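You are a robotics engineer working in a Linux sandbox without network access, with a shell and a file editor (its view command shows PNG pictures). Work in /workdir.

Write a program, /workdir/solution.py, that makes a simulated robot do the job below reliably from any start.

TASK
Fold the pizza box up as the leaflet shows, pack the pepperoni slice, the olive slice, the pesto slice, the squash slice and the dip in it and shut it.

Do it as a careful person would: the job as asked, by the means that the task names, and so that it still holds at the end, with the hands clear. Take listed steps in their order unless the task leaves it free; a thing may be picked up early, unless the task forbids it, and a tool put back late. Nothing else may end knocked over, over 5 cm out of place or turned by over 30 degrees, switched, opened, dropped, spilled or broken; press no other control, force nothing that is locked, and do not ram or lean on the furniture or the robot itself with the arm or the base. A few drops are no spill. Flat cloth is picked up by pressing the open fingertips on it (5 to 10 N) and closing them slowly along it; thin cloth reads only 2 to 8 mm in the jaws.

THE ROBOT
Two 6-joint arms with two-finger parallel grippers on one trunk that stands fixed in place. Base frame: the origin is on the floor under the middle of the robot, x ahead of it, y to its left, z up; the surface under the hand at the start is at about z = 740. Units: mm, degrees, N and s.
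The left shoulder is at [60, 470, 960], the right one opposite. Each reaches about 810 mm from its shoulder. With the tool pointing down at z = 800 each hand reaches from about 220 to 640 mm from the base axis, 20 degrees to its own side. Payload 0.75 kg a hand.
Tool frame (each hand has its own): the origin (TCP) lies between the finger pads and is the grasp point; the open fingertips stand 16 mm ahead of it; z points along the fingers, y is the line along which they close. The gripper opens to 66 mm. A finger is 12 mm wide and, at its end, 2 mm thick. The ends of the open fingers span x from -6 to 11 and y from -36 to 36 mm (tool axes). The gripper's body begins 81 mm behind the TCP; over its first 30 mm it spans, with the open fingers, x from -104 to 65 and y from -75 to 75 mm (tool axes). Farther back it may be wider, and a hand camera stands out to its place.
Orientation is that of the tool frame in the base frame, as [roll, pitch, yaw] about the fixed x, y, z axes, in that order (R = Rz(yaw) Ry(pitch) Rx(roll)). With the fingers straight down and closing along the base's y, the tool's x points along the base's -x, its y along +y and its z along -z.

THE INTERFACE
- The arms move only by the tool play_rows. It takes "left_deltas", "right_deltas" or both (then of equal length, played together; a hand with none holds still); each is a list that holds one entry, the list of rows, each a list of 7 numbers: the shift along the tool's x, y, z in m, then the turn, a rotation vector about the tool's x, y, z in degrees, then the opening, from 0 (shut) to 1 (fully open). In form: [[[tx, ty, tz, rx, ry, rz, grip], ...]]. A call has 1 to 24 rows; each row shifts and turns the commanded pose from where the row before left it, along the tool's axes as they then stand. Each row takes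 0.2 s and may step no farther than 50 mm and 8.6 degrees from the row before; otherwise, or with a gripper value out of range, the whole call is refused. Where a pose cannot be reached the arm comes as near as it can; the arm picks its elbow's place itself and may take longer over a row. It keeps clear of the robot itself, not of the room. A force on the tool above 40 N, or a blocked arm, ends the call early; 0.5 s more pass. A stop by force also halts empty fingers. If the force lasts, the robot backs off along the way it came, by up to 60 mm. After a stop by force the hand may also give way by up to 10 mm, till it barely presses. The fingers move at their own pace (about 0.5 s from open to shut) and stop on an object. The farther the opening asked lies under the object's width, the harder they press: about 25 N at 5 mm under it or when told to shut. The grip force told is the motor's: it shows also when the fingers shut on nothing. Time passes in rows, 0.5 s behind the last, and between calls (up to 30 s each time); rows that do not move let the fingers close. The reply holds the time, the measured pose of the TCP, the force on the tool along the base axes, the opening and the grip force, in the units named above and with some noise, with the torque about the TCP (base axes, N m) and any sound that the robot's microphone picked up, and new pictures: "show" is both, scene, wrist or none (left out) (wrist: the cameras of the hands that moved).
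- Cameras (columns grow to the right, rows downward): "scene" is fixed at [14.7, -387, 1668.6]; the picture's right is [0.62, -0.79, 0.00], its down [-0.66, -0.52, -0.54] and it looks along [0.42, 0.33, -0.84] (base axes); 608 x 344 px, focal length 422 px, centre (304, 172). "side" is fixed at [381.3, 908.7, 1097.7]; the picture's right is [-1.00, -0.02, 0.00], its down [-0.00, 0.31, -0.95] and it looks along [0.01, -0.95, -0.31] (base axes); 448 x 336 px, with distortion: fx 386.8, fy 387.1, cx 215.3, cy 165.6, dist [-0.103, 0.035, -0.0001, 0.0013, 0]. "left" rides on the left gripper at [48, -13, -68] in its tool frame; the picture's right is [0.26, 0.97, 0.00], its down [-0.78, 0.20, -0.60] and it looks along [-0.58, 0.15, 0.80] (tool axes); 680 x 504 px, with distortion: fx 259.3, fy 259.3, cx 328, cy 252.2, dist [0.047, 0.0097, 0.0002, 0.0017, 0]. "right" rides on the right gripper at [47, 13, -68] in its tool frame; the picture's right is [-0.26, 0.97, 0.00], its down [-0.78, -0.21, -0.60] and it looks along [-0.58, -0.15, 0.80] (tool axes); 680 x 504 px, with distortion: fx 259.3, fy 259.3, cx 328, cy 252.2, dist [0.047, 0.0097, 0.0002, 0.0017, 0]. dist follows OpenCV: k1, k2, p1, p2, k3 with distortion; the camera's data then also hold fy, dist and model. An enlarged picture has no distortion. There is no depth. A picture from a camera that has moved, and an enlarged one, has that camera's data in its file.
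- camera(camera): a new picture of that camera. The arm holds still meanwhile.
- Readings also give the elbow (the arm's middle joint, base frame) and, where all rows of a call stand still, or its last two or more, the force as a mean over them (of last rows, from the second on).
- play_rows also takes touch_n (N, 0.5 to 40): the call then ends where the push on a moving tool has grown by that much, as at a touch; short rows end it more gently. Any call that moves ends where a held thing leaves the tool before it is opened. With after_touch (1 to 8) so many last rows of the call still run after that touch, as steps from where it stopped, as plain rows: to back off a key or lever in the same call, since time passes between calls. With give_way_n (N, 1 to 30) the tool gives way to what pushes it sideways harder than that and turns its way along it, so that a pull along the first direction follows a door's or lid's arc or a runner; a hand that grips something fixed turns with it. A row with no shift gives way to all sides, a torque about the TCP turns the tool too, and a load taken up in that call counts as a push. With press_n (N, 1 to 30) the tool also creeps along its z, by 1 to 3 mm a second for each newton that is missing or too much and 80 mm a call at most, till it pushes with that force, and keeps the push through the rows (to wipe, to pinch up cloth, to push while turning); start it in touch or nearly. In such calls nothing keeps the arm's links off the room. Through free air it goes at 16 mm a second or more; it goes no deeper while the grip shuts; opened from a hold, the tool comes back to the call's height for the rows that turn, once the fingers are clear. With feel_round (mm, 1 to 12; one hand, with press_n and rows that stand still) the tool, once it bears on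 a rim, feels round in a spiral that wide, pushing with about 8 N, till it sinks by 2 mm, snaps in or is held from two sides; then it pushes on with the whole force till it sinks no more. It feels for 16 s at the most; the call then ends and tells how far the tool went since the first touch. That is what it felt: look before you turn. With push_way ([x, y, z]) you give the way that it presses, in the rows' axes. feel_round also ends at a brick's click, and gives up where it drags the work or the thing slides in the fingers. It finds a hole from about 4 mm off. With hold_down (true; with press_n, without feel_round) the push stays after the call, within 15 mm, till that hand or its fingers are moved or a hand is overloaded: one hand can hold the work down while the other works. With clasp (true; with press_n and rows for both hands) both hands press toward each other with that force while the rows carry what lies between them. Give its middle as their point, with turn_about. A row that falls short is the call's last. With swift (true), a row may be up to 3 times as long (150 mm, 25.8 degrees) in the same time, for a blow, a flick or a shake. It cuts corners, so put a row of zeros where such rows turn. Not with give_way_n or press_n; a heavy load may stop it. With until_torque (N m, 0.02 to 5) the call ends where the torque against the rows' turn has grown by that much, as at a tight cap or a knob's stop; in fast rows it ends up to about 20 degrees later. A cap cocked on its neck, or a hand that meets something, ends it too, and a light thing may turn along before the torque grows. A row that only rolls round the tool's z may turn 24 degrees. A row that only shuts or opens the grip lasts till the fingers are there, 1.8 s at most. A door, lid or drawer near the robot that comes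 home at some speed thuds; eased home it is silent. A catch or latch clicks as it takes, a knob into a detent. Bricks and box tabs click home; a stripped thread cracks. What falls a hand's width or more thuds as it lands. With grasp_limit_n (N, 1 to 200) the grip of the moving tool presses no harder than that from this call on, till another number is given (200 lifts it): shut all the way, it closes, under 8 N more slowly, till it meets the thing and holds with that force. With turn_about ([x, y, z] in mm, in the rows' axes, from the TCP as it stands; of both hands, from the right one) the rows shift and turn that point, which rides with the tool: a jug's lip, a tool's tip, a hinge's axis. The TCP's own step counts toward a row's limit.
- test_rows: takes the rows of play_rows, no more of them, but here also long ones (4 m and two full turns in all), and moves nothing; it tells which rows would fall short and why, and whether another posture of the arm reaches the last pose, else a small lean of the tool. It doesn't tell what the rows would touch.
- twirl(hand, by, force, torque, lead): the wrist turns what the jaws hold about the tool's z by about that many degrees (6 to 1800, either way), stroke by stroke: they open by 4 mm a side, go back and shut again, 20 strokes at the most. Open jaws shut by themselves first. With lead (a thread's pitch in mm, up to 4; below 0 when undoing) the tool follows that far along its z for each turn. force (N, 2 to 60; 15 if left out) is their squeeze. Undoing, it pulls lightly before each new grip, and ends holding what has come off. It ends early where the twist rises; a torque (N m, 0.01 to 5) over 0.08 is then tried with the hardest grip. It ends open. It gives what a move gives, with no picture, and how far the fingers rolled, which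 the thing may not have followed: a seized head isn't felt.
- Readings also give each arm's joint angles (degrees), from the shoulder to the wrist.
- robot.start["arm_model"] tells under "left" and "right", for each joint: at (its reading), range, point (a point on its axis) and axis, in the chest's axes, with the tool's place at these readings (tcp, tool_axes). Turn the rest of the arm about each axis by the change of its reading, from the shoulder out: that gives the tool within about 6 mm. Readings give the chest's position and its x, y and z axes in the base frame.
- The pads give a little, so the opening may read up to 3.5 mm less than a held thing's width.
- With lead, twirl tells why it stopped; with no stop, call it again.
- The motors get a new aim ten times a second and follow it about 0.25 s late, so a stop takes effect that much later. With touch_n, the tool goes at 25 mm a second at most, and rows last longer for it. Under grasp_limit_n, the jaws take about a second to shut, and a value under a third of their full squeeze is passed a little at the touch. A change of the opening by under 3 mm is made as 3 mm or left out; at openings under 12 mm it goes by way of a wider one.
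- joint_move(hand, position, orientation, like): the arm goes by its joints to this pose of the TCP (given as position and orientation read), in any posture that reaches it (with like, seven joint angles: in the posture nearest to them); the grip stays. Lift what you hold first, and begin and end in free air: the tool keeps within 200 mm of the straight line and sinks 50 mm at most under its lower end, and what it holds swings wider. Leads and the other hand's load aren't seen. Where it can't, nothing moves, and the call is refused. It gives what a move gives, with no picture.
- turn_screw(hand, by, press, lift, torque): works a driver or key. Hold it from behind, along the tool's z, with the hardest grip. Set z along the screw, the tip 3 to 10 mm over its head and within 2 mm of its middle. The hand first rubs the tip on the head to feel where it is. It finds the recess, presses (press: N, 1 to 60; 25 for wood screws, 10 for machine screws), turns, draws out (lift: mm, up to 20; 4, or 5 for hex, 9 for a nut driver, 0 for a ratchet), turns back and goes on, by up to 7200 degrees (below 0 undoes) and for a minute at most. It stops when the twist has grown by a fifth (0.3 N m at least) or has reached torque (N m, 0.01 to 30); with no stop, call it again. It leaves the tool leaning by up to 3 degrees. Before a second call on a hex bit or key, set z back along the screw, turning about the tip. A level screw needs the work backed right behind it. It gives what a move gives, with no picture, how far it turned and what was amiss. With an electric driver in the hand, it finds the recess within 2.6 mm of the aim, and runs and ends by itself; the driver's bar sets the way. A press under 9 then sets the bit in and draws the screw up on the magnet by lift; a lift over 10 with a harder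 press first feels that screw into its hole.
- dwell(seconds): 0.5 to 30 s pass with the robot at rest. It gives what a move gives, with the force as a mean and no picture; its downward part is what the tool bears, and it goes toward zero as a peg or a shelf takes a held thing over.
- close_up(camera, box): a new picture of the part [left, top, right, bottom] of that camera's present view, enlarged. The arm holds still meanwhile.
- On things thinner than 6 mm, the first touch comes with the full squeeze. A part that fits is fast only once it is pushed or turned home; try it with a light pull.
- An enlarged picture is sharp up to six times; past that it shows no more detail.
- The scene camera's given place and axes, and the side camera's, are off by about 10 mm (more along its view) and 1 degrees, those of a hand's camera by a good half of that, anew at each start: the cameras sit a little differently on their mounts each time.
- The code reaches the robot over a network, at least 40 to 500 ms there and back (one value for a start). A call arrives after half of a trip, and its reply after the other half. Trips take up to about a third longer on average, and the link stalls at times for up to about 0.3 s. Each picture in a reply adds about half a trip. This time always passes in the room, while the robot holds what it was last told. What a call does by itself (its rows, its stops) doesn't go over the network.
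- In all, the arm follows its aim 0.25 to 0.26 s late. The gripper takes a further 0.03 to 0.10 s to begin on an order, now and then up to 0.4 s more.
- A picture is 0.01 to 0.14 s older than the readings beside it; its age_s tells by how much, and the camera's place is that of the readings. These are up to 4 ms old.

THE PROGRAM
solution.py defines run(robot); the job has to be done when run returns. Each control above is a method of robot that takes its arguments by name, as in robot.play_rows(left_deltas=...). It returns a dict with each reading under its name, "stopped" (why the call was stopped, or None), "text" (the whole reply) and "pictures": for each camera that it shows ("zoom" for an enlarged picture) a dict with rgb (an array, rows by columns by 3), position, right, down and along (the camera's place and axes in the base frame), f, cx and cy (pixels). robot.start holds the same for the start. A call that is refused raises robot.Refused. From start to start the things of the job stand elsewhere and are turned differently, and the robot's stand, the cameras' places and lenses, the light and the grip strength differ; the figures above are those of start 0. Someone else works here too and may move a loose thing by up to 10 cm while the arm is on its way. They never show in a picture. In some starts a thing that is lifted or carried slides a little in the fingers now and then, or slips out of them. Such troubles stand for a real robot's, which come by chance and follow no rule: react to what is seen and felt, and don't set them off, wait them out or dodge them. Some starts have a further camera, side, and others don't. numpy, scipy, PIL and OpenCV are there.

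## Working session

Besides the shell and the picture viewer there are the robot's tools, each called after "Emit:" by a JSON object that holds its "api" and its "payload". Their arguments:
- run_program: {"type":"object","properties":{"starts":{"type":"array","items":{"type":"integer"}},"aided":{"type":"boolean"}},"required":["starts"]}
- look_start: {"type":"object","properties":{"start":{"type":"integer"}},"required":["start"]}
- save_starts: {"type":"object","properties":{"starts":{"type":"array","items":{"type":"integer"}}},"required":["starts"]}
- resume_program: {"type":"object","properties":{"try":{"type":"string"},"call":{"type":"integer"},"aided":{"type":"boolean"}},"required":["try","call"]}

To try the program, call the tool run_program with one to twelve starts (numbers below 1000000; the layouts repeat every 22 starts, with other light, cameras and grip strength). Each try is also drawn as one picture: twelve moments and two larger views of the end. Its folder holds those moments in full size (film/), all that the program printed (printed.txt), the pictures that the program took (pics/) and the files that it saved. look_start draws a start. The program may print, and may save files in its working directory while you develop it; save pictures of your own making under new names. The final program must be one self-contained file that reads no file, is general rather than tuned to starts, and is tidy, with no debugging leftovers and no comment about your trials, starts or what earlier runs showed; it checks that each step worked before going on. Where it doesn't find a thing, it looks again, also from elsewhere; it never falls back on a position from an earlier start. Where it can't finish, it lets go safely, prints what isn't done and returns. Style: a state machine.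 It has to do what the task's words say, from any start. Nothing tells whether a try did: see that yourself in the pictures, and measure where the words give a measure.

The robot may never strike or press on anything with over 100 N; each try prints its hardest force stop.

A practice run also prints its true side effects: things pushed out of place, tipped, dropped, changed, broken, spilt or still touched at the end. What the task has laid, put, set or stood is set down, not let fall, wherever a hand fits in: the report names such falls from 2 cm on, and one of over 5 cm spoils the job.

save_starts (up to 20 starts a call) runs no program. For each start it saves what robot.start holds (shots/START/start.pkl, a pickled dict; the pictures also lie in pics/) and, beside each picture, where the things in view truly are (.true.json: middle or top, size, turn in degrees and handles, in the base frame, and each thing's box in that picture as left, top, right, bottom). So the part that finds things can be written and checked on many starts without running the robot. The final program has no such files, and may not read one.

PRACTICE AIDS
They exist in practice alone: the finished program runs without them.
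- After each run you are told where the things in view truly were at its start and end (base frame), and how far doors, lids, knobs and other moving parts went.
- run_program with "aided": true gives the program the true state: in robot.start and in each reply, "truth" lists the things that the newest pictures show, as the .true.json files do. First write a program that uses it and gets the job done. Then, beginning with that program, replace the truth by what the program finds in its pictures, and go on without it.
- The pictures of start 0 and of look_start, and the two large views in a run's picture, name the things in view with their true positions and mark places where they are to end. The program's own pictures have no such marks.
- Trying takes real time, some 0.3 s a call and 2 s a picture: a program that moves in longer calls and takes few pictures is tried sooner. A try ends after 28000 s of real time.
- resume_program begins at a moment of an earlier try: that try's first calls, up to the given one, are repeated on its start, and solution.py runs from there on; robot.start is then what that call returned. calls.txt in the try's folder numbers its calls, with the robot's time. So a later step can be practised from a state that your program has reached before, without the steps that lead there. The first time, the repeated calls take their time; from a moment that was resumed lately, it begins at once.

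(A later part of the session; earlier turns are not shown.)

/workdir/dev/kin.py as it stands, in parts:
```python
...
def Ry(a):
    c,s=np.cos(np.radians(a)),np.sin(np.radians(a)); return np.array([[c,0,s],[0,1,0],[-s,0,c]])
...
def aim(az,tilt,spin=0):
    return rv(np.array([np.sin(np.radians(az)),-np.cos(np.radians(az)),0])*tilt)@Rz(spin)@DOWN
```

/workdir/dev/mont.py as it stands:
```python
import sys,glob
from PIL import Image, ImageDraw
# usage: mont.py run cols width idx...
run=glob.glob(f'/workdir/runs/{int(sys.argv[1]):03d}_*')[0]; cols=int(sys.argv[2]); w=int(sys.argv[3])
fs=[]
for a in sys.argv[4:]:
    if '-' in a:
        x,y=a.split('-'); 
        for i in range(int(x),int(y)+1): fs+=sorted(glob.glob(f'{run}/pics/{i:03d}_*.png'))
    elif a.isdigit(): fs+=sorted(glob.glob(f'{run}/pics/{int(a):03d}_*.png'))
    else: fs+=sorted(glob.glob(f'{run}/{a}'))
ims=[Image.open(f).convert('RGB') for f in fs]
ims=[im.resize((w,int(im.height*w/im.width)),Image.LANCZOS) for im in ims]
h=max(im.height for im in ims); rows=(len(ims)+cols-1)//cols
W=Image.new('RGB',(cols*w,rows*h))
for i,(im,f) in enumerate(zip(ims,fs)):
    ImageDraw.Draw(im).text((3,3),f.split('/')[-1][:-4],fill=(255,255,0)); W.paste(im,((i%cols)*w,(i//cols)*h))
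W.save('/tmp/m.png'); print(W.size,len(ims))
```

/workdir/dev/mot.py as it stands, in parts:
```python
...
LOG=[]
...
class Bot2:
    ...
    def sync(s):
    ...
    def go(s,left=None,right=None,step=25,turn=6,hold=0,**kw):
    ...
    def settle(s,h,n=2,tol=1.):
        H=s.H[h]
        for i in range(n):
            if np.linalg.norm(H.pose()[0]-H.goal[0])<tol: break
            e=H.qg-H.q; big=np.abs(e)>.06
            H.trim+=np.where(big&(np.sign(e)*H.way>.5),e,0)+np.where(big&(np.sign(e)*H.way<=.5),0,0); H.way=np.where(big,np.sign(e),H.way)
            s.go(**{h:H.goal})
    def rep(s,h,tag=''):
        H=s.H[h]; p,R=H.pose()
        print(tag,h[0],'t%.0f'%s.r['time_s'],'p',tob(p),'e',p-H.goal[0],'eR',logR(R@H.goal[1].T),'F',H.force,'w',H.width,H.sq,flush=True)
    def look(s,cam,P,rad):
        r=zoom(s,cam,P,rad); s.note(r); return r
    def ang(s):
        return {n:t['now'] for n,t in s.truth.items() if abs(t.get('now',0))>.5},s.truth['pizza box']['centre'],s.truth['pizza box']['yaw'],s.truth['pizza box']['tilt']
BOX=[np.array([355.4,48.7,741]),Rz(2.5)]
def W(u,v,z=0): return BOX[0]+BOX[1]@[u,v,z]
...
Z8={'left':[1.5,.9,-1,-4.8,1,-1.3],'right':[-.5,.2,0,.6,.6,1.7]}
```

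```bash
cd /workdir/dev; cat lib0.py kin.py mot.py
```

```text
import numpy as np, cv2, pickle, time
from scipy.spatial.transform import Rotation as Rot
np.set_printoptions(precision=1,suppress=True,linewidth=200)
def rpy(o): return Rot.from_euler('xyz',o,degrees=True).as_matrix()
def rv(v): return Rot.from_rotvec(np.asarray(v,float),degrees=True).as_matrix()
def logR(R): return Rot.from_matrix(R).as_rotvec(degrees=True)
DOWN=np.diag([-1.,1,-1])
def Rz(a): return rv([0,0,a])
class Bot:
    def __init__(s,robot):
        s.robot=robot; s.r=robot.start
        s.cmd={h:s.meas(h) for h in('left','right')}
        s.grip={h:min(1,s.r[h+'_gripper_width']/65.9) for h in s.cmd}
        s.log=[]
    def meas(s,h): return np.array(s.r[h+'_position'],float),rpy(s.r[h+'_orientation'])
    def go(s,left=None,right=None,step=30,turn=8,n=None,hold=0,**kw):
        T={h:t for h,t in(('left',left),('right',right)) if t is not None}
        N=n or 1
        for h,t in T.items():
            p0,R0=s.cmd[h]
            N=max(N,int(np.ceil(np.linalg.norm(t[0]-p0)/step)),int(np.ceil(np.linalg.norm(logR(R0.T@t[1]))/turn)))
        rows={}
        for h,t in T.items():
            p0,R0=s.cmd[h]; w=logR(R0.T@t[1]); g=t[2] if len(t)>2 else s.grip[h]
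            L=[]
            for i in range(N):
                R=R0@rv(w*i/N)
                L.append([*(R.T@(np.array(t[0])-p0)/N/1000),*(w/N),g])
            L+=[[0,0,0,0,0,0,g]]*hold
            rows[h]=[[float(x) for x in l] for l in L]; s.cmd[h]=(np.array(t[0],float),t[1]); s.grip[h]=g
        for k in range(0,N+hold,24):
            s.r=s.robot.play_rows(**{h+'_deltas':[v[k:k+24]] for h,v in rows.items()},**kw)
            if s.r['stopped']: print('STOP',s.r['stopped']); break
        return s.r
    def rep(s,h,tag=''):
        p,R=s.meas(h); c=s.cmd[h]
        print(tag,h,'t',s.r['time_s'],'p',p,'dp',p-c[0],'dR',logR(R@c[1].T),'F',s.r[h+'_ft_force'],'w',s.r[h+'_gripper_width'],'q',s.r[h+'_joint angles'])
def proj(c,P):
    d=np.asarray(P,float)-c['position']
    x=d@c['right']/(d@c['along']); y=d@c['down']/(d@c['along'])
    if c.get('dist') is not None:
        k1,k2,p1,p2,k3=c['dist']; r2=x*x+y*y; m=1+k1*r2+k2*r2*r2+k3*r2**3
        x,y=x*m+2*p1*x*y+p2*(r2+2*x*x), y*m+p1*(r2+2*y*y)+2*p2*x*y
    return np.stack([c['cx']+c['f']*x,c['cy']+c.get('fy',c['f'])*y],-1)
def zoom(b,cam,P,rad):
    c=b.robot.start['pictures'][cam] if cam in b.robot.start['pictures'] else CAMS[cam]
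    u=proj(c,P); H,W=c['rgb'].shape[:2]
    w=max(c['f']*rad/np.linalg.norm(np.array(P)-c['position']),H/12)
    box=[max(0,u[0]-w*W/H),max(0,u[1]-w),min(W,u[0]+w*W/H),min(H,u[1]+w)]
    return b.robot.close_up(camera=cam,box=[int(x) for x in box])
SIGN={'left':-1.,'right':1.}
TIP=16.
T0=np.array([[0,0,1.],[0,1,0],[-1,0,0]])
def Rx(a):
    c,s=np.cos(np.radians(a)),np.sin(np.radians(a)); return np.array([[1,0,0],[0,c,-s],[0,s,c]])
def Ry(a):
    c,s=np.cos(np.radians(a)),np.sin(np.radians(a)); return np.array([[c,0,s],[0,1,0],[-s,0,c]])
def Rz(a):
    c,s=np.cos(np.radians(a)),np.sin(np.radians(a)); return np.array([[c,-s,0],[s,c,0],[0,0,1]])
def shoulder(h): return np.array([60,-470*SIGN[h],960.])
def chain(h,q):
    s=SIGN[h]; A=Rz(s*q[0]); S=shoulder(h); E=S+A@Ry(q[1])@[60,0,300]; F=A@Ry(q[1]+q[2]-90); W=E+F[:,0]*300
    G=F@Rx(s*q[3]); R=G@Ry(q[4])@Rx(s*q[5])@T0
    return W+R[:,2]*199.7,R,np.array([S,S,E,W,W,W]),np.array([[0,0,s],A[:,1],A[:,1],s*F[:,0],G[:,1],s*R[:,2]])
def FK(h,q): return chain(h,q)[:2]
def IK(h,p,R,like=None):
    s=SIGN[h]; W=p-R[:,2]*199.7-shoulder(h); az=np.degrees(np.arctan2(W[1],W[0])); r=np.hypot(W[0],W[1]); D=np.linalg.norm(W); L=np.hypot(60,300); o=np.degrees(np.arctan2(60,300))
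    e=np.degrees(np.arccos(np.clip((D*D-L*L-300**2)/(2*L*300),-1,1)))
    a=np.degrees(np.arctan2(r,W[2])-np.arctan2(300*np.sin(np.radians(e)),L+300*np.cos(np.radians(e))))
    q2,q4=a-o,e+o
    M=(Rz(az)@Ry(q2+q4-90)).T@R@T0.T
    b=np.degrees(np.arccos(np.clip(M[0,0],-1,1))); x=np.degrees(np.arctan2(M[1,0],-M[2,0])); y=np.degrees(np.arctan2(M[0,1],M[0,2]))
    w=lambda a:(a+180)%360-180
    A=np.array([s*az,q2,q4,s*x,b,s*y]); B=np.array([s*az,q2,q4,w(s*x+180),-b,w(s*y+180)])
    if like is None: return A
    return A if np.abs(A-like)[3:].sum()<=np.abs(B-like)[3:].sum() else B
def gravity(h,q):
    p,R,P,A=chain(h,q); hand=P[3]+R[:,2]*70
    arm=lambda i,X:np.cross(X-P[i],[0,0,-1])@A[i]/1000
    return np.array([0,.8*arm(1,(P[1]+P[2])/2)+.9*arm(1,(P[2]+P[3])/2)+.8*arm(1,hand),.9*arm(2,(P[2]+P[3])/2)+.8*arm(2,hand),.8*arm(3,hand),.8*arm(4,hand),0])*9.81
def aim(az,tilt,spin=0):
    return rv(np.array([np.sin(np.radians(az)),-np.cos(np.radians(az)),0])*tilt)@Rz(spin)@DOWN
JI=[0,1,3,4,5,6]
FRIC=np.array([.12,.75,.5,.4,.4,.4]); BIAS={'left':np.array([0,.45,-.1,.7,.15,-.4]),'right':np.array([0,.6,-.2,-.6,.3,.3])}
LOG=[]
class Hand:
    def __init__(s,name,r,zero):
        s.name=name; s.zero=np.array(zero,float); s.read(r)
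        s.cmd=FK(name,s.q); s.qg=s.q.copy(); s.way=np.zeros(6); s.trim=np.zeros(6); s.gap=s.width
        s.goal=s.pose()
    def read(s,r):
        h=s.name; q=np.array(r[h+'_joint angles'])[JI]
        s.q=IK(h,np.array(r[h+'_position']),rpy(r[h+'_orientation']),q); s.width=r[h+'_gripper_width']; s.force=np.array(r[h+'_ft_force']); s.sq=r[h+'_grip_force']
    def pose(s):
        p,R=FK(s.name,s.q+s.zero); return p+R[:,2]*TIP,R
    def row(s,p,R,gap):
        q=IK(s.name,p-R[:,2]*TIP,R,s.qg+s.zero)-s.zero
        d=q-s.qg; s.way=np.clip(s.way+d/.25,-1,1); s.qg=q; s.goal=(p,R); s.gap=gap
        s.qc=q+FRIC*s.way-BIAS[s.name]+s.trim
        P,Q=FK(s.name,s.qc); p0,R0=s.cmd; s.cmd=(P,Q)
        return [*(R0.T@(P-p0)/1000),*logR(R0.T@Q),np.clip(gap/66,0,1)]
class Bot2:
    def __init__(s,robot,zero):
        s.robot=robot; s.r=robot.start; s.H={h:Hand(h,s.r,zero[h]) for h in SIGN}; s.truth={}; s.note(s.r)
    def note(s,r):
        for t in r.get('truth',[]): s.truth[t['name'].replace('pizza box ','')]=t
        s.fresh=r.get('truth',[])
    def sync(s):
        A=[];B=[]
        for t in s.fresh:
            m={'pizza box':(0,0),'pizza box left side':(-91.3,0),'pizza box right side':(91.3,0),'pizza box front wall':(0,-95.7),'pizza box back wall':(0,95.7)}.get(t['name'])
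            if m is not None: A.append(m);B.append(t.get('pivot',t['centre'])[:2])
        if len(A)<2: print('nosync'); return
        A=np.array(A);B=np.array(B);a=A-A.mean(0);b=B-B.mean(0)
        th=np.degrees(np.arctan2((a[:,0]*b[:,1]-a[:,1]*b[:,0]).sum(),(a*b).sum()))
        BOX[0]=np.append(B.mean(0)-Rz(th)[:2,:2]@A.mean(0),741); BOX[1]=Rz(th)
    def go(s,left=None,right=None,step=25,turn=6,hold=0,**kw):
        T={h:(t if isinstance(t,list) else [t]) for h,t in(('left',left),('right',right)) if t is not None}
        rows={h:[] for h in T}
        for k in range(max(len(t) for t in T.values())):
            seg={}
            for h,t in T.items():
                w=t[min(k,len(t)-1)]; H=s.H[h]; seg[h]=(H.goal[0],H.goal[1],H.gap,np.array(w[0],float),w[1],w[2] if len(w)>2 else H.gap)
            N=max(max(1,int(np.ceil(np.linalg.norm(a[3]-a[0])/step)),int(np.ceil(np.linalg.norm(logR(a[1].T@a[4]))/turn))) for a in seg.values())
            for h,(p0,R0,g0,p1,R1,g1) in seg.items():
                w=logR(R0.T@R1)
                for i in range(1,N+1): rows[h].append(s.H[h].row(p0+(p1-p0)*i/N,R0@rv(w*i/N),g0+(g1-g0)*i/N))
        for h in rows: rows[h]+=[[0,0,0,0,0,0,rows[h][-1][6]]]*hold
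        n=len(rows[h]); show=kw.pop('show',None)
        for k in range(0,n,24):
            s.r=s.robot.play_rows(**{h+'_deltas':[[[float(x) for x in l] for l in v[k:k+24]]] for h,v in rows.items()},**kw,**({'show':show} if show and k+24>=n else {}))
            x=[l for l in s.r['text'].split('\n') if not l.startswith(('time_s','left_','right_','chest','left joints','right joints'))]
            if x: print('  TEXT',x)
            if s.r['stopped']: print('STOP',s.r['stopped']); break
        for H in s.H.values(): H.read(s.r)
        s.note(s.r)
        for h in T: H=s.H[h]; LOG.append((h,H.qg.copy(),H.qc.copy(),H.q.copy(),H.way.copy(),H.force,np.array(s.r[h+'_ft_torque']),s.r['time_s']))
        return s.r
    def settle(s,h,n=2,tol=1.):
        H=s.H[h]
        for i in range(n):
            if np.linalg.norm(H.pose()[0]-H.goal[0])<tol: break
            e=H.qg-H.q; big=np.abs(e)>.06
            H.trim+=np.where(big&(np.sign(e)*H.way>.5),e,0)+np.where(big&(np.sign(e)*H.way<=.5),0,0); H.way=np.where(big,np.sign(e),H.way)
            s.go(**{h:H.goal})
    def rep(s,h,tag=''):
        H=s.H[h]; p,R=H.pose()
        print(tag,h[0],'t%.0f'%s.r['time_s'],'p',tob(p),'e',p-H.goal[0],'eR',logR(R@H.goal[1].T),'F',H.force,'w',H.width,H.sq,flush=True)
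    def look(s,cam,P,rad):
        r=zoom(s,cam,P,rad); s.note(r); return r
    def ang(s):
        return {n:t['now'] for n,t in s.truth.items() if abs(t.get('now',0))>.5},s.truth['pizza box']['centre'],s.truth['pizza box']['yaw'],s.truth['pizza box']['tilt']
BOX=[np.array([355.4,48.7,741]),Rz(2.5)]
def W(u,v,z=0): return BOX[0]+BOX[1]@[u,v,z]
def tob(p): return BOX[1].T@(p-BOX[0])
Z8={'left':[1.5,.9,-1,-4.8,1,-1.3],'right':[-.5,.2,0,.6,.6,1.7]}
```

```bash
cd /workdir/dev; cat e3.py; echo -------; cat e4.py; echo ------; cat vis0.py
```

```text
def run(robot):
    b=Bot2(robot,Z8); L=b.H['left']
    b.go(left=(W(-60,120,150),aim(0,0,-90),66))
    for pre,gend,top in ((3,51,25),(3,53,25),(4,51,25)):
        B=BOX[1]; R0=B@aim(0,0,-90); Q=lambda a:B@Ry(-a)@B.T
        b.go(left=(W(112,70,25),Q(-pre)@R0,66)); b.settle('left')
        b.go(left=(W(112,70,-6),Q(-pre)@R0,66),step=8,grasp_limit_n=8); b.rep('left')
        b.go(left=(W(114,70,-6),Q(-pre)@R0,gend),hold=2); print(L.width,L.sq,b.ang(),L.force)
        piv=W(87,70,-6)
        b.go(left=[(piv+Q(a)@B@[27,0,0],Q(a)@R0,gend) for a in(3,11,18,top)],turn=8.2); print(L.width,L.sq,b.ang())
        b.look('side',W(130,70,20),30)
        b.go(left=(L.goal[0]+Q(top)@B@[5,0,0],L.goal[1],66),hold=2); print(b.ang())
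        b.go(left=(L.goal[0]+[0,0,60],L.goal[1],66)); print(b.ang()); b.sync()
        if b.truth['right side']['now']>5: break
    if b.truth['right side']['now']>5:
        R1=B@Ry(15)@aim(0,0,-90); RH=aim(70,25,70)
        fo=lambda u,v,z,R=R1,g=66:(W(u,v,z)-R[:,1]*g/2,R,g)
        b.go(left=fo(155,70,60),right=(W(0,-100,100),RH,66))
        b.go(left=fo(155,70,20),right=(W(-20,-20,25),RH,0))
        b.go(left=fo(150,70,0),right=(W(-22,-24,-4),RH,0),step=8); b.sync()
        for u,z in ((130,3),(120,10),(110,20),(100,25),(90,28),(80,28),(70,26),(60,20)):
            b.go(left=fo(u,70,z),step=8); a=b.ang()[0]; F=L.force
            if u in(130,90,60): b.look('side',W(110,70,20),50)
            b.go(left=fo(150,70,z),step=20); print(u,a,F,'->',b.ang(),L.force)
        robot.dwell(seconds=20); b.look('side',W(110,70,20),80); print(b.ang())
    pickle.dump(LOG,open('LOG.pkl','wb'))
-------
def run(robot):
    b=Bot2(robot,Z8); L=b.H['left']; Rh=b.H['right']; B=BOX[1]
    RH=aim(70,40,70)
    b.go(left=(W(40,170,150),aim(0,0,-90),66),right=(W(0,-100,100),RH,66))
    R1=B@Ry(15)@aim(0,0,-90)
    R1=B@Rx(-12)@Ry(15)@aim(0,0,-90)
    fo=lambda u,v,z,R=R1,g=66:(W(u,v,z)-R[:,1]*g/2,R,g)
    print(R1[:,1])
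    b.go(left=fo(149,70,25),right=(W(-10,30,25),RH,0)); b.settle('left'); b.settle('right'); b.rep('left'); b.rep('right')
    b.go(left=fo(149,70,-4),right=(W(-10,30,-14),RH,0),step=8); b.rep('left'); b.rep('right')
    b.go(left=fo(133,70,-4),step=4); b.rep('left'); print(b.ang())
    b.look('side',W(90,70,40),80)
    for a in (3,10,20,35,50):
        r=42; b.go(left=fo(91.3+r*np.cos(np.radians(a)),70,r*np.sin(np.radians(a))),step=4); b.rep('left',a); print(b.ang())
        if a in (10,50): b.look('side',W(110,70,20),50)
    for u in (105,90,75,60):
        b.go(left=fo(u,70,30),step=5); b.rep('left',u); print(b.ang())
    b.look('side',W(110,70,20),50)
    b.go(left=fo(130,70,30)); print(b.ang())
    b.go(left=fo(130,70,80)); print(b.ang())
    robot.dwell(seconds=10)
    b.look('side',W(114,70,20),80); print(b.ang())
    pickle.dump(LOG,open('LOG.pkl','wb'))
------
def mirror(half):
    return half+[(-u,v) for u,v in reversed(half)]
def flipped(poly):
    return [(-u,v) for u,v in reversed(poly)]
SIDE=[(91.3,-93.3),(141.6,-93.3),(141.6,93.3),(91.3,93.3)]
FEAR=[(93.8,-152.7),(130,-152.7),(140.3,-132),(140.3,-92.8),(93.8,-92.8)]
BEAR=[(93.8,92.8),(140.3,92.8),(140.3,130.5),(130.3,150),(93.8,150)]
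WING=[(86.2,152.3),(93,153.5),(101,158.5),(109,166),(117,176.5),(124,188),(130.3,200),(130.3,307),(87.5,323),(86.2,323)]
PANELS={
 'base':(None,None,None,mirror([(91.3,-95.7),(91.3,95.7)])),
 'far':('base',(91.3,0),(0,-1),SIDE),
 'near':('base',(-91.3,0),(0,1),flipped(SIDE)),
 'far_front':('far',(117,-92.8),(-1,0),FEAR),
 'near_front':('near',(-117,-92.8),(-1,0),flipped(FEAR)),
 'far_back':('far',(117,92.8),(1,0),BEAR),
 'near_back':('near',(-117,92.8),(1,0),flipped(BEAR)),
 'front':('base',(0,-95.7),(-1,0),mirror([(92.3,-146.2),(92.3,-95.7)])),
 'top':('front',(0,-146.2),(-1,0),mirror([(89,-152),(89,-146.2)])),
 'inner':('top',(0,-152),(-1,0),mirror([(33,-201),(35,-203.3),(66,-203.3),(68,-201),(85.5,-201),(88.7,-152)])),
 'back':('base',(0,95.7),(1,0),mirror([(91.7,95.7),(91.7,146.5)])),
 'lid':('back',(0,146.5),(1,0),mirror([(87.5,146.5),(87.5,329.5)])),
 'far_wing':('lid',(86.2,238),(0,-1),WING),
 'near_wing':('lid',(-86.2,238),(0,1),flipped(WING)),
 'flap':('lid',(0,329.5),(1,0),mirror([(82.3,329.5),(71.3,372.5)])),
}
def frames(ang):
    F={'base':(np.eye(3),np.zeros(3))}
    for n,(par,p,a,_) in PANELS.items():
        if par is None: continue
        R=rv(np.array([*a,0.])*ang.get(n,0.)); p=np.array([*p,0.]); Rp,tp=F[par]
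        F[n]=(Rp@R,Rp@(p-R@p)+tp)
    return F
def inside(poly,q):
    P=np.array(poly); A=P; B=np.roll(P,-1,0); x=q[:,0:1]; y=q[:,1:2]
    c=((A[:,1]>y)!=(B[:,1]>y))&(x<(B[:,0]-A[:,0])*(y-A[:,1])/(B[:,1]-A[:,1]+1e-12)+A[:,0])
    return c.sum(1)%2==1
def outline(step=5):
    pts=[];nr=[]
    for n,(_,_,_,poly) in PANELS.items():
        P=np.array(poly,float)
        for a,b in zip(P,np.roll(P,-1,0)):
            L=np.linalg.norm(b-a)
            if L<5: continue
            t=(b-a)/L; k=max(1,int(L/step))
            for s in (np.arange(k)+.5)/k: pts.append(a+(b-a)*s); nr.append([t[1],-t[0]])
    pts=np.array(pts);nr=np.array(nr); ok=np.ones(len(pts),bool)
    for _,_,_,poly in PANELS.values(): ok&=~inside(poly,pts+nr*5)
    z=np.zeros((ok.sum(),1))
    return np.hstack([pts[ok],z]),np.hstack([nr[ok],z])
OUT_P,OUT_N=outline()
def camR(c):
    U,_,V=np.linalg.svd(np.array([c['right'],c['down'],c['along']],float).T); return U@V
def pix(c,X):
    z=np.maximum(X[...,2],1e-3); x=X[...,0]/z; y=X[...,1]/z
    if c.get('dist') is not None:
        k1,k2,p1,p2,k3=c['dist']; r2=np.minimum(x*x+y*y,4); m=1+k1*r2+k2*r2*r2+k3*r2**3
        x,y=x*m+2*p1*x*y+p2*(r2+2*x*x), y*m+p1*(r2+2*y*y)+2*p2*x*y
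    return np.stack([c['cx']-.5+c['f']*x,c['cy']-.5+c.get('fy',c['f'])*y],-1)
def samp(im,uv):
    uv=uv.astype(np.float32)
    return cv2.remap(im,uv[...,0],uv[...,1],cv2.INTER_LINEAR,borderMode=cv2.BORDER_CONSTANT)
def fit_flat(c,R,t,reach=(40,25,14,8,4,3,3),sr=5.,st=15.):
    """R,t: camera axes / place in the box frame"""
    im=cv2.GaussianBlur(c['rgb'].astype(np.float32),(0,0),0.7); H,W=im.shape[:2]
    x=np.zeros(6); R0,t0=R,t
    def P(x,pts): return pix(c,(pts-t0-x[3:])@(rv(x[:3])@R0))
    for L in reach:
        uv=P(x,OUT_P); n=P(x,OUT_P+OUT_N)-uv; tg=P(x,OUT_P+np.cross([0,0,1],OUT_N))-uv
        m=np.stack([tg[:,1],-tg[:,0]],1); m*=np.sign((m*n).sum(1))[:,None]; m/=np.linalg.norm(m,axis=1)[:,None]+1e-9
        s=np.arange(-L-4,L+4.01,.5)
        pr=samp(im,uv[:,None]+s[None,:,None]*m[:,None])
        rb=pr[...,0]-pr[...,2]; sm=pr.sum(-1)+1; ch=rb/sm
        ins,out=slice(0,-16),slice(16,None)
        good=(ch[:,ins]>0.08)&(ch[:,out]<-0.02)&(pr[:,out,2]>45)&(sm[:,ins]>120)
        g=(rb[:,6:-10]-rb[:,10:-6])*good
        k=np.argmax(g*np.exp(-.5*(s[8:-8]/L)**2),1); i=np.arange(len(k))
        k=np.clip(k,1,g.shape[1]-2); a,b,d=g[i,k-1],g[i,k],g[i,k+1]
        off=s[8:-8][k]+.5*np.clip(.5*(a-d)/(a-2*b+d-1e-6),-1,1)
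        ok=(b>8)&(uv[:,0]>3)&(uv[:,0]<W-4)&(uv[:,1]>3)&(uv[:,1]<H-4)&(((OUT_P-t0-x[3:])@(rv(x[:3])@R0))[:,2]>30)
        tgt=(uv+off[:,None]*m)[ok]; m=m[ok]; pts=OUT_P[ok]
        if len(pts)<8: return None
        for it in range(4):
            f=lambda x:((P(x,pts)-tgt)*m).sum(1)
            r=f(x); J=np.stack([(f(x+e*.01)-r)/.01 for e in np.eye(6)],1)
            sg=max(.4,L/8); w=1/(1+(r/(2*sg))**2)/sg**2/3
            Pr=np.diag([1/sr**2]*3+[1/st**2]*3); A=J.T@(J*w[:,None])+Pr
            x=x-np.linalg.solve(A,J.T@(w*r)+Pr@x)
    r=f(x)
    return dict(R=rv(x[:3])@R0,t=t0+x[3:],x=x,n=int((abs(r)<1).sum()),rms=float(np.median(abs(r))),cov=np.linalg.inv(A),tgt=tgt,uv=P(x,OUT_P))
```

```bash
cd /workdir; ls shots/8 shots/8/pics; cat shots/8/pics/*scene*.true.json | head -c 7000
```

```text
shots/8:
pics
start.pkl

shots/8/pics:
000_left.json
000_left.png
000_left.true.json
000_right.json
000_right.png
000_right.true.json
000_scene.json
000_scene.png
000_scene.true.json
000_side.json
000_side.png
000_side.true.json
{"time_s": 0.0, "things": [{"name": "pizza box", "centre": [355.0, 49.0, 741.0], "size": [182.0, 191.0, 2.0], "yaw": 3.0, "tilt": 0, "foot_top_z": [740.0, 742.0], "box": [277, 164, 353, 222]}, {"name": "pepperoni slice", "centre": [326.0, -290.0, 759.0], "size": [52.0, 70.0, 18.0], "yaw": -89.0, "tilt": 0, "foot_top_z": [750.0, 768.0], "box": [347, 119, 365, 133]}, {"name": "pizza box inside", "top": [355.0, 50.0, 742.0], "size": [156.0, 156.0], "yaw": 3.0}, {"name": "olive slice", "centre": [332.0, -380.0, 759.0], "size": [52.0, 70.0, 18.0], "yaw": -88.0, "tilt": 0, "foot_top_z": [750.0, 768.0], "box": [360, 108, 369, 119]}, {"name": "pesto slice", "centre": [434.0, -284.0, 759.0], "size": [52.0, 70.0, 18.0], "yaw": -84.0, "tilt": 0, "foot_top_z": [750.0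, 768.0], "box": [315, 115, 336, 128]}, {"name": "squash slice", "centre": [440.0, -374.0, 759.0], "size": [52.0, 70.0, 18.0], "yaw": -88.0, "tilt": 0, "foot_top_z": [750.0, 768.0], "box": [321, 102, 342, 115]}, {"name": "dip", "centre": [539.0, -323.0, 760.0], "size": [51.0, 51.0, 21.0], "yaw": -87.0, "tilt": 0, "foot_top_z": [750.0, 771.0], "box": [297, 104, 310, 115]}, {"name": "pizza box left front ear", "centre": [245.0, -78.0, 741.0], "handles": [[256.0, -100.0, 741.0]], "moves": "turns", "axis": [-1.0, -0.05, 0.0], "pivot": [243.0, -49.0, 741.0], "now": -0.0, "shut_open": [90.0, 0.0], "box": [354, 164, 370, 179]}, {"name": "pizza box front wall", "centre": [361.0, -72.0, 741.0], "moves": "turns", "axis": [-1.0, -0.05, 0.0], "pivot": [360.0, -47.0, 741.0], "now": -0.0, "shut_open": [90.0, 0.0], "box": [298, 154, 356, 175]}, {"name": "pizza box left side", "centre": [239.0, 44.0, 741.0], "moves": "turns", "axis": [-0.05, 1.0, 0.0], "pivot": [264.0, 45.0, 741.0], "now": 0.0, "shut_open": [90.0, 0.0], "box": [338, 176, 368, 225]}, {"name": "pizza box wall top", "centre": [362.0, -100.0, 741.0], "moves": "turns", "axis": [-1.0, -0.05, 0.0], "pivot": [362.0, -97.0, 741.0], "now": -0.0, "shut_open": [90.0, 0.0], "box": [304, 153, 355, 165]}, {"name": "pizza box inner wall", "centre": [363.0, -128.0, 741.0], "handles": [[364.0, -145.0, 741.0]], "moves": "turns", "axis": [-1.0, -0.05, 0.0], "pivot": [362.0, -103.0, 741.0], "now": -0.0, "shut_open": [90.0, 0.0], "box": [305, 145, 357, 164]}, {"name": "pizza box right front ear", "centre": [477.0, -68.0, 741.0], "handles": [[474.0, -91.0, 741.0]], "moves": "turns", "axis": [-1.0, -0.05, 0.0], "pivot": [477.0, -38.0, 741.0], "now": -0.0, "shut_open": [90.0, 0.0], "box": [284, 151, 303, 164]}, {"name": "pizza box right side",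 "centre": [472.0, 54.0, 741.0], "moves": "turns", "axis": [0.05, -1.0, 0.0], "pivot": [447.0, 53.0, 741.0], "now": 0.0, "shut_open": [90.0, 0.0], "box": [261, 161, 298, 205]}, {"name": "pizza box left back ear", "centre": [234.0, 164.0, 741.0], "handles": [[243.0, 185.0, 741.0]], "moves": "turns", "axis": [1.0, 0.05, 0.0], "pivot": [234.0, 136.0, 741.0], "now": 0.0, "shut_open": [90.0, 0.0], "box": [334, 221, 356, 242]}, {"name": "pizza box back wall", "centre": [350.0, 170.0, 741.0], "moves": "turns", "axis": [1.0, 0.05, 0.0], "pivot": [351.0, 144.0, 741.0], "now": -0.0, "shut_open": [90.0, 0.0], "box": [270, 206, 338, 237]}]}
```

View /workdir/start0/pics/000_scene.png

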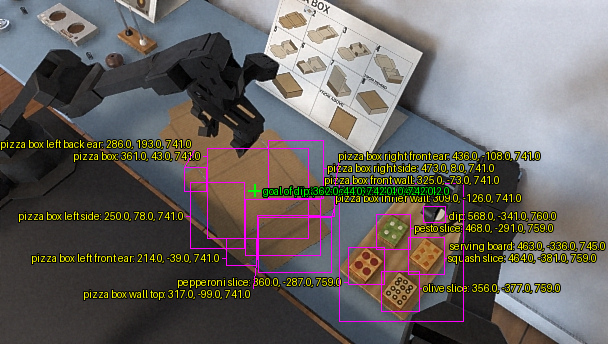

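View /workdir/start0/pics/000_left.png

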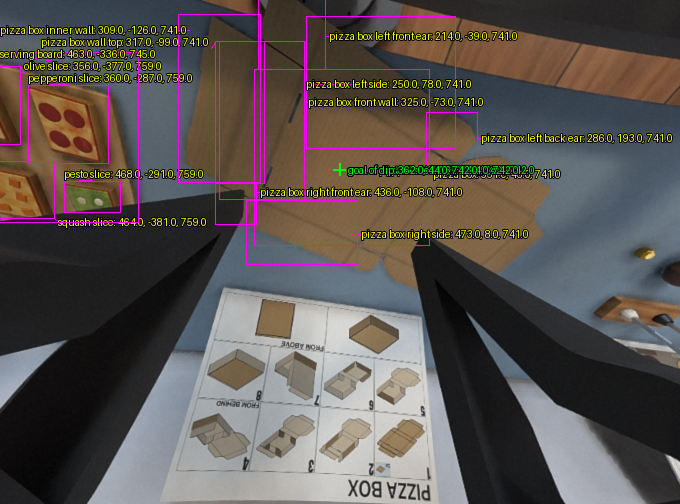

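```bash
cd /workdir/dev; cat > e5.py <<'EOF'
def run(robot):
    b=Bot2(robot,Z8); L=b.H['left']; Rh=b.H['right']; B=BOX[1]
    RH=aim(70,35,70)
    b.go(left=(W(40,170,150),aim(0,0,-90),66),right=(W(0,-100,100),RH,66))
    V=55
    fo=lambda u,v,z,R,g=66:(W(u,v,z)-R[:,1]*g/2,R,g)
    A=lambda:b.truth['right side']['now']
    R1=B@Ry(10)@aim(0,0,-90)
    b.go(left=fo(147,V,25,R1),right=(W(-30,20,25),RH,0)); b.settle('left'); b.settle('right'); b.rep('left'); b.rep('right')
    b.go(right=(W(-30,20,-10),RH,0),step=8); b.rep('right')
    for lim,pre in ((4,10),(8,10),(8,4),(15,10)):
        R1=B@Ry(pre)@aim(0,0,-90); b.sync()
        b.go(left=fo(146,V,25,R1)); b.settle('left')
        b.go(left=fo(146,V,-6,R1),step=8,grasp_limit_n=lim); b.rep('left')
        b.go(left=(L.goal[0],R1,20),hold=4); b.rep('left'); print(b.ang())
        p=L.goal[0]
        b.go(left=(p+[0,0,14],R1,20),step=8); b.rep('left'); print(b.ang())
        b.go(left=(p+[0,0,26],R1,20),step=8); b.rep('left'); print(b.ang())
        b.look('side',W(110,V,20),50)
        b.go(left=(p+[6,0,26],R1,66),hold=3); print(b.ang())
        if A()>3: break
    if A()>3:
        R1=B@Ry(10)@aim(0,0,-90)
        b.go(left=fo(155,V,20,R1)); b.go(left=fo(150,V,0,R1),step=8)
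        for u,z in ((130,3),(120,10),(110,20),(100,25),(90,28),(80,28),(70,26),(60,20)):
            b.go(left=fo(u,V,z,R1),step=8); a=A(); F=L.force
            if u in(130,90,60): b.look('side',W(110,V,20),50)
            b.go(left=fo(150,V,z,R1),step=20); print(u,a,F,'->',A(),L.force)
        robot.dwell(seconds=20); b.look('side',W(110,70,20),80); print(b.ang())
    pickle.dump(LOG,open('LOG.pkl','wb'))
EOF
cat lib0.py kin.py mot.py e5.py > ../solution.py
```

```text
(no output)
```

Emit:
{"api": "run_program", "payload": {"starts": [8], "aided": true}}

```text
start 8: the program ran to its end; ended at 72 s after 42 calls; force stops 0; side effects: pizza is still touched; picture: runs/013_start8/film.png
truly, at the start (base frame, mm): pizza box middle [355.0, 49.0, 741.0], turned 3.0 degrees; pepperoni slice middle [326.0, -290.0, 759.0], turned -89.0 degrees; pizza box inside top [355.0, 50.0, 742.0], turned 3.0 degrees; olive slice middle [332.0, -380.0, 759.0], turned -88.0 degrees; pesto slice middle [434.0, -284.0, 759.0], turned -84.0 degrees; squash slice middle [440.0, -374.0, 759.0], turned -88.0 degrees; dip middle [539.0, -323.0, 760.0], turned -87.0 degrees; pizza box left front ear middle [245.0, -78.0, 741.0], turned to -0.0 degrees (shut 90.0, open 0.0); pizza box front wall middle [361.0, -72.0, 741.0], turned to -0.0 degrees (shut 90.0, open 0.0); pizza box left side middle [239.0, 44.0, 741.0], turned to 0.0 degrees (shut 90.0, open 0.0); pizza box wall top middle [362.0, -100.0, 741.0], turned to -0.0 degrees (shut 90.0, open 0.0); pizza box inner wall middle [363.0, -128.0, 741.0], turned to -0.0 degrees (shut 90.0, open 0.0); pizza box right front ear middle [477.0, -68.0, 741.0], turned to -0.0 degrees (shut 90.0, open 0.0); pizza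 box right side middle [472.0, 54.0, 741.0], turned to 0.0 degrees (shut 90.0, open 0.0); pizza box left back ear middle [234.0, 164.0, 741.0], turned to 0.0 degrees (shut 90.0, open 0.0); pizza box back wall middle [350.0, 170.0, 741.0], turned to -0.0 degrees (shut 90.0, open 0.0)
truly, at the end (base frame, mm): pizza box middle [345.0, 66.0, 741.0], turned 10.0 degrees; pepperoni slice middle [326.0, -290.0, 759.0], turned -89.0 degrees; pizza box inside top [344.0, 67.0, 742.0], turned 10.0 degrees; olive slice middle [332.0, -380.0, 759.0], turned -88.0 degrees; pesto slice middle [434.0, -284.0, 759.0], turned -84.0 degrees; squash slice middle [440.0, -374.0, 759.0], turned -88.0 degrees; dip middle [539.0, -323.0, 760.0], turned -87.0 degrees; pizza box right side middle [460.0, 85.0, 741.0], turned to -0.0 degrees (shut 90.0, open 0.0); pizza box right back ear middle [439.0, 204.0, 741.0], turned to 0.0 degrees (shut 90.0, open 0.0); pizza box left side middle [230.0, 46.0, 741.0], turned to 0.0 degrees (shut 90.0, open 0.0); pizza box back wall middle [324.0, 185.0, 741.0], turned to 0.0 degrees (shut 90.0, open 0.0); pizza box front wall middle [365.0, -54.0, 741.0], turned to 0.0 degrees (shut 90.0, open 0.0); pizza box left back ear middle [210.0, 165.0, 741.0], turned to 0.0 degrees (shut 90.0, open 0.0); pizza box left front ear middle [251.0, -74.0, 741.0], turned to 0.0 degrees (shut 90.0, open 0.0); pizza box wall top middle [370.0, -81.0, 741.0], turned to -0.0 degrees (shut 90.0, open 0.0); pizza box right front ear middle [480.0, -35.0, 741.0], turned to 0.0 degrees (shut 90.0, open 0.0)
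truly, parts that move: pizza box left front ear turns from 90 (shut) to 0 (open) degrees: -0 at the start, -0 to -0 on the way, 0 at the end; pizza box front wall turns from 90 (shut) to 0 (open) degrees: -0 at the start, -0 to -0 on the way, 0 at the end; pizza box left side turns from 90 (shut) to 0 (open) degrees: 0 at the start, 0 to 0 on the way, 0 at the end; pizza box wall top turns from 90 (shut) to 0 (open) degrees: -0 at the start, -0 to -0 on the way, -0 at the end; pizza box inner wall turns from 90 (shut) to 0 (open) degrees: -0 at the start, -0 to -0 on the way, -0 at the end; pizza box right front ear turns from 90 (shut) to 0 (open) degrees: -0 at the start, -0 to -0 on the way, 0 at the end; pizza box right side turns from 90 (shut) to 0 (open) degrees: 0 at the start, 0 to 1.4 on the way, -0 at the end; pizza box left back ear turns from 90 (shut) to 0 (open) degrees: 0 at the start, 0 to 0 on the way, 0 at the end
 l t11 p [115.1  52.4  31.4] e [ 0.7 -2.5  0.6] eR [-0.4 -0.   0.1] F [ 9.7 -6.3 -0.8] w 66.0 0.0
 r t11 p [-31.1  22.   25.5] e [-1.2  2.   0.5] eR [-0.2 -0.1  0.7] F [-2.4 -2.  -4.4] w 0.0 22.7
 r t13 p [-25.7  28.2   4.3] e [ 3.9  8.3 14.3] eR [ 1.9 -1.   0.3] F [ -6.7 -11.   16.3] w 0.0 22.8
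 l t18 p [111.8  54.1   3.3] e [-1.7 -0.9  3.5] eR [-0.1  0.3  0. ] F [-8.8  6.8  4.4] w 66.0 0.0
 l t23 p [111.7  52.7   1.4] e [-1.7 -2.3  1.7] eR [-0.4  0.1 -0.3] F [ 3.7 -2.6  1.9] w 19.2 0.0
({}, [356.0, 58.0, 741.0], 4.0, 0)
 l t24 p [109.4  54.7  14.1] e [-4.1 -0.5  0.4] eR [-0.1  0.5 -0.2] F [ 12.5 -10.4  -7.2] w 19.2 0.0
({}, [356.0, 58.0, 741.0], 4.0, 0)
 l t26 p [108.2  56.   24.8] e [-5.4  0.8 -1. ] eR [ 0.3  0.9 -0.1] F [ 1.4 -1.4 -7.2] w 19.2 0.1
({}, [356.0, 58.0, 741.0], 4.0, 0)
({}, [357.0, 58.0, 741.0], 4.0, 0)
 l t33 p [112.9  54.4   3. ] e [-0.5 -1.4  3.3] eR [-0.5 -0.1  0. ] F [-6.7  5.5  4.5] w 66.0 0.0
 l t38 p [114.3  54.1   1.5] e [ 0.9 -1.7  1.8] eR [-0.6 -0.3  0.1] F [-10.1   7.6   2.9] w 19.4 0.0
({}, [354.0, 60.0, 741.0], 5.0, 0)
 l t39 p [113.3  55.2  14.4] e [-0.1 -0.7  0.7] eR [-0.4  0.   0.2] F [ 15.3 -10.7  -7.3] w 19.4 0.1
({}, [354.0, 60.0, 741.0], 5.0, 0)
 l t40 p [111.2  57.1  24. ] e [-2.4  1.1 -1.7] eR [0.1 0.6 0.2] F [ 2.2 -2.1 -7.3] w 19.4 0.0
({}, [354.0, 60.0, 741.0], 5.0, 0)
({}, [354.0, 60.0, 741.0], 5.0, 0)
 l t46 p [112.7  57.2  -1.2] e [-0.5  0.8  2.5] eR [-0.  -0.5 -0.4] F [-0.4  1.1  6.7] w 65.5 0.1
 l t53 p [122.5  61.2  -0.9] e [8.9 5.6 2.8] eR [-0.5 -1.3  0.5] F [ 7.5 -3.4  3.2] w 32.1 5.7
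({'right side': 1.4}, [353.0, 61.0, 741.0], 6.0, 0)
 l t55 p [111.5  59.5  10.9] e [-1.8  2.9  0.6] eR [ 0.3 -0.1 -0.2] F [ 15.9 -12.6  -6.5] w 20.1 0.0
({}, [350.0, 63.0, 741.0], 7.0, 0)
 l t56 p [110.4  60.8  20.4] e [-3.   4.1 -1.9] eR [ 0.5  0.2 -0.3] F [ 0.8 -0.5 -7.7] w 20.1 0.0
({}, [350.0, 63.0, 741.0], 7.0, 0)
({}, [350.0, 63.0, 741.0], 7.0, 0)
 l t63 p [114.1  54.3   2.9] e [ 0.9 -3.2  3.2] eR [-0.6 -0.1 -0.2] F [-12.    8.   11.3] w 65.5 0.1
 l t67 p [125.2  60.5  -1. ] e [11.2  4.3 -0.7] eR [-0.6 -0.8  0.8] F [-7.3  8.   3.1] w 20.1 3.0
({}, [346.0, 65.0, 741.0], 9.0, 0)
 l t68 p [115.8  57.3  11. ] e [ 2.2  0.  -2.8] eR [-0.2  0.3 -0. ] F [ 15.1 -11.   -8.1] w 19.2 0.1
({}, [345.0, 66.0, 741.0], 10.0, 0)
 l t69 p [113.5  56.1  22.9] e [ 0.  -1.5 -2.8] eR [0.  0.3 0.4] F [ 6.7 -5.  -6.9] w 19.2 0.1
({}, [345.0, 66.0, 741.0], 10.0, 0)
({}, [345.0, 66.0, 741.0], 10.0, 0)
```

```bash
cd /workdir; ls runs/013_start8 runs/013_start8/pics; python3 dev/mont.py 13 2 600 1-4; head -30 runs/013_start8/printed.txt
```

```text
runs/013_start8:
LOG.pkl
calls.txt
film
film.png
pics
printed.txt
solution.py

runs/013_start8/pics:
000_left.json
000_left.png
000_right.json
000_right.png
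000_scene.json
000_scene.png
000_side.json
000_side.png
018_zoom.json
018_zoom.png
029_zoom.json
029_zoom.png
039_zoom.json
039_zoom.png
050_zoom.json
050_zoom.png
 l t11 p [115.1  52.4  31.4] e [ 0.7 -2.5  0.6] eR [-0.4 -0.   0.1] F [ 9.7 -6.3 -0.8] w 66.0 0.0
 r t11 p [-31.1  22.   25.5] e [-1.2  2.   0.5] eR [-0.2 -0.1  0.7] F [-2.4 -2.  -4.4] w 0.0 22.7
 r t13 p [-25.7  28.2   4.3] e [ 3.9  8.3 14.3] eR [ 1.9 -1.   0.3] F [ -6.7 -11.   16.3] w 0.0 22.8
 l t18 p [111.8  54.1   3.3] e [-1.7 -0.9  3.5] eR [-0.1  0.3  0. ] F [-8.8  6.8  4.4] w 66.0 0.0
 l t23 p [111.7  52.7   1.4] e [-1.7 -2.3  1.7] eR [-0.4  0.1 -0.3] F [ 3.7 -2.6  1.9] w 19.2 0.0
({}, [356.0, 58.0, 741.0], 4.0, 0)
 l t24 p [109.4  54.7  14.1] e [-4.1 -0.5  0.4] eR [-0.1  0.5 -0.2] F [ 12.5 -10.4  -7.2] w 19.2 0.0
({}, [356.0, 58.0, 741.0], 4.0, 0)
 l t26 p [108.2  56.   24.8] e [-5.4  0.8 -1. ] eR [ 0.3  0.9 -0.1] F [ 1.4 -1.4 -7.2] w 19.2 0.1
({}, [356.0, 58.0, 741.0], 4.0, 0)
({}, [357.0, 58.0, 741.0], 4.0, 0)
 l t33 p [112.9  54.4   3. ] e [-0.5 -1.4  3.3] eR [-0.5 -0.1  0. ] F [-6.7  5.5  4.5] w 66.0 0.0
 l t38 p [114.3  54.1   1.5] e [ 0.9 -1.7  1.8] eR [-0.6 -0.3  0.1] F [-10.1   7.6   2.9] w 19.4 0.0
({}, [354.0, 60.0, 741.0], 5.0, 0)
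 l t39 p [113.3  55.2  14.4] e [-0.1 -0.7  0.7] eR [-0.4  0.   0.2] F [ 15.3 -10.7  -7.3] w 19.4 0.1
({}, [354.0, 60.0, 741.0], 5.0, 0)
 l t40 p [111.2  57.1  24. ] e [-2.4  1.1 -1.7] eR [0.1 0.6 0.2] F [ 2.2 -2.1 -7.3] w 19.4 0.0
({}, [354.0, 60.0, 741.0], 5.0, 0)
({}, [354.0, 60.0, 741.0], 5.0, 0)
 l t46 p [112.7  57.2  -1.2] e [-0.5  0.8  2.5] eR [-0.  -0.5 -0.4] F [-0.4  1.1  6.7] w 65.5 0.1
 l t53 p [122.5  61.2  -0.9] e [8.9 5.6 2.8] eR [-0.5 -1.3  0.5] F [ 7.5 -3.4  3.2] w 32.1 5.7
({'right side': 1.4}, [353.0, 61.0, 741.0], 6.0, 0)
 l t55 p [111.5  59.5  10.9] e [-1.8  2.9  0.6] eR [ 0.3 -0.1 -0.2] F [ 15.9 -12.6  -6.5] w 20.1 0.0
({}, [350.0, 63.0, 741.0], 7.0, 0)
 l t56 p [110.4  60.8  20.4] e [-3.   4.1 -1.9] eR [ 0.5  0.2 -0.3] F [ 0.8 -0.5 -7.7] w 20.1 0.0
({}, [350.0, 63.0, 741.0], 7.0, 0)
({}, [350.0, 63.0, 741.0], 7.0, 0)
 l t63 p [114.1  54.3   2.9] e [ 0.9 -3.2  3.2] eR [-0.6 -0.1 -0.2] F [-12.    8.   11.3] w 65.5 0.1
 l t67 p [125.2  60.5  -1. ] e [11.2  4.3 -0.7] eR [-0.6 -0.8  0.8] F [-7.3  8.   3.1] w 20.1 3.0
({}, [346.0, 65.0, 741.0], 9.0, 0)Traceback (most recent call last):
  File "/workdir/dev/mont.py", line 14, in <module>
    h=max(im.height for im in ims); rows=(len(ims)+cols-1)//cols
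ValueError: max() iterable argument is empty
```

```bash
cd /workdir; python3 dev/mont.py 13 2 600 18 29 39 50
```

```text
(1200, 890) 4
```

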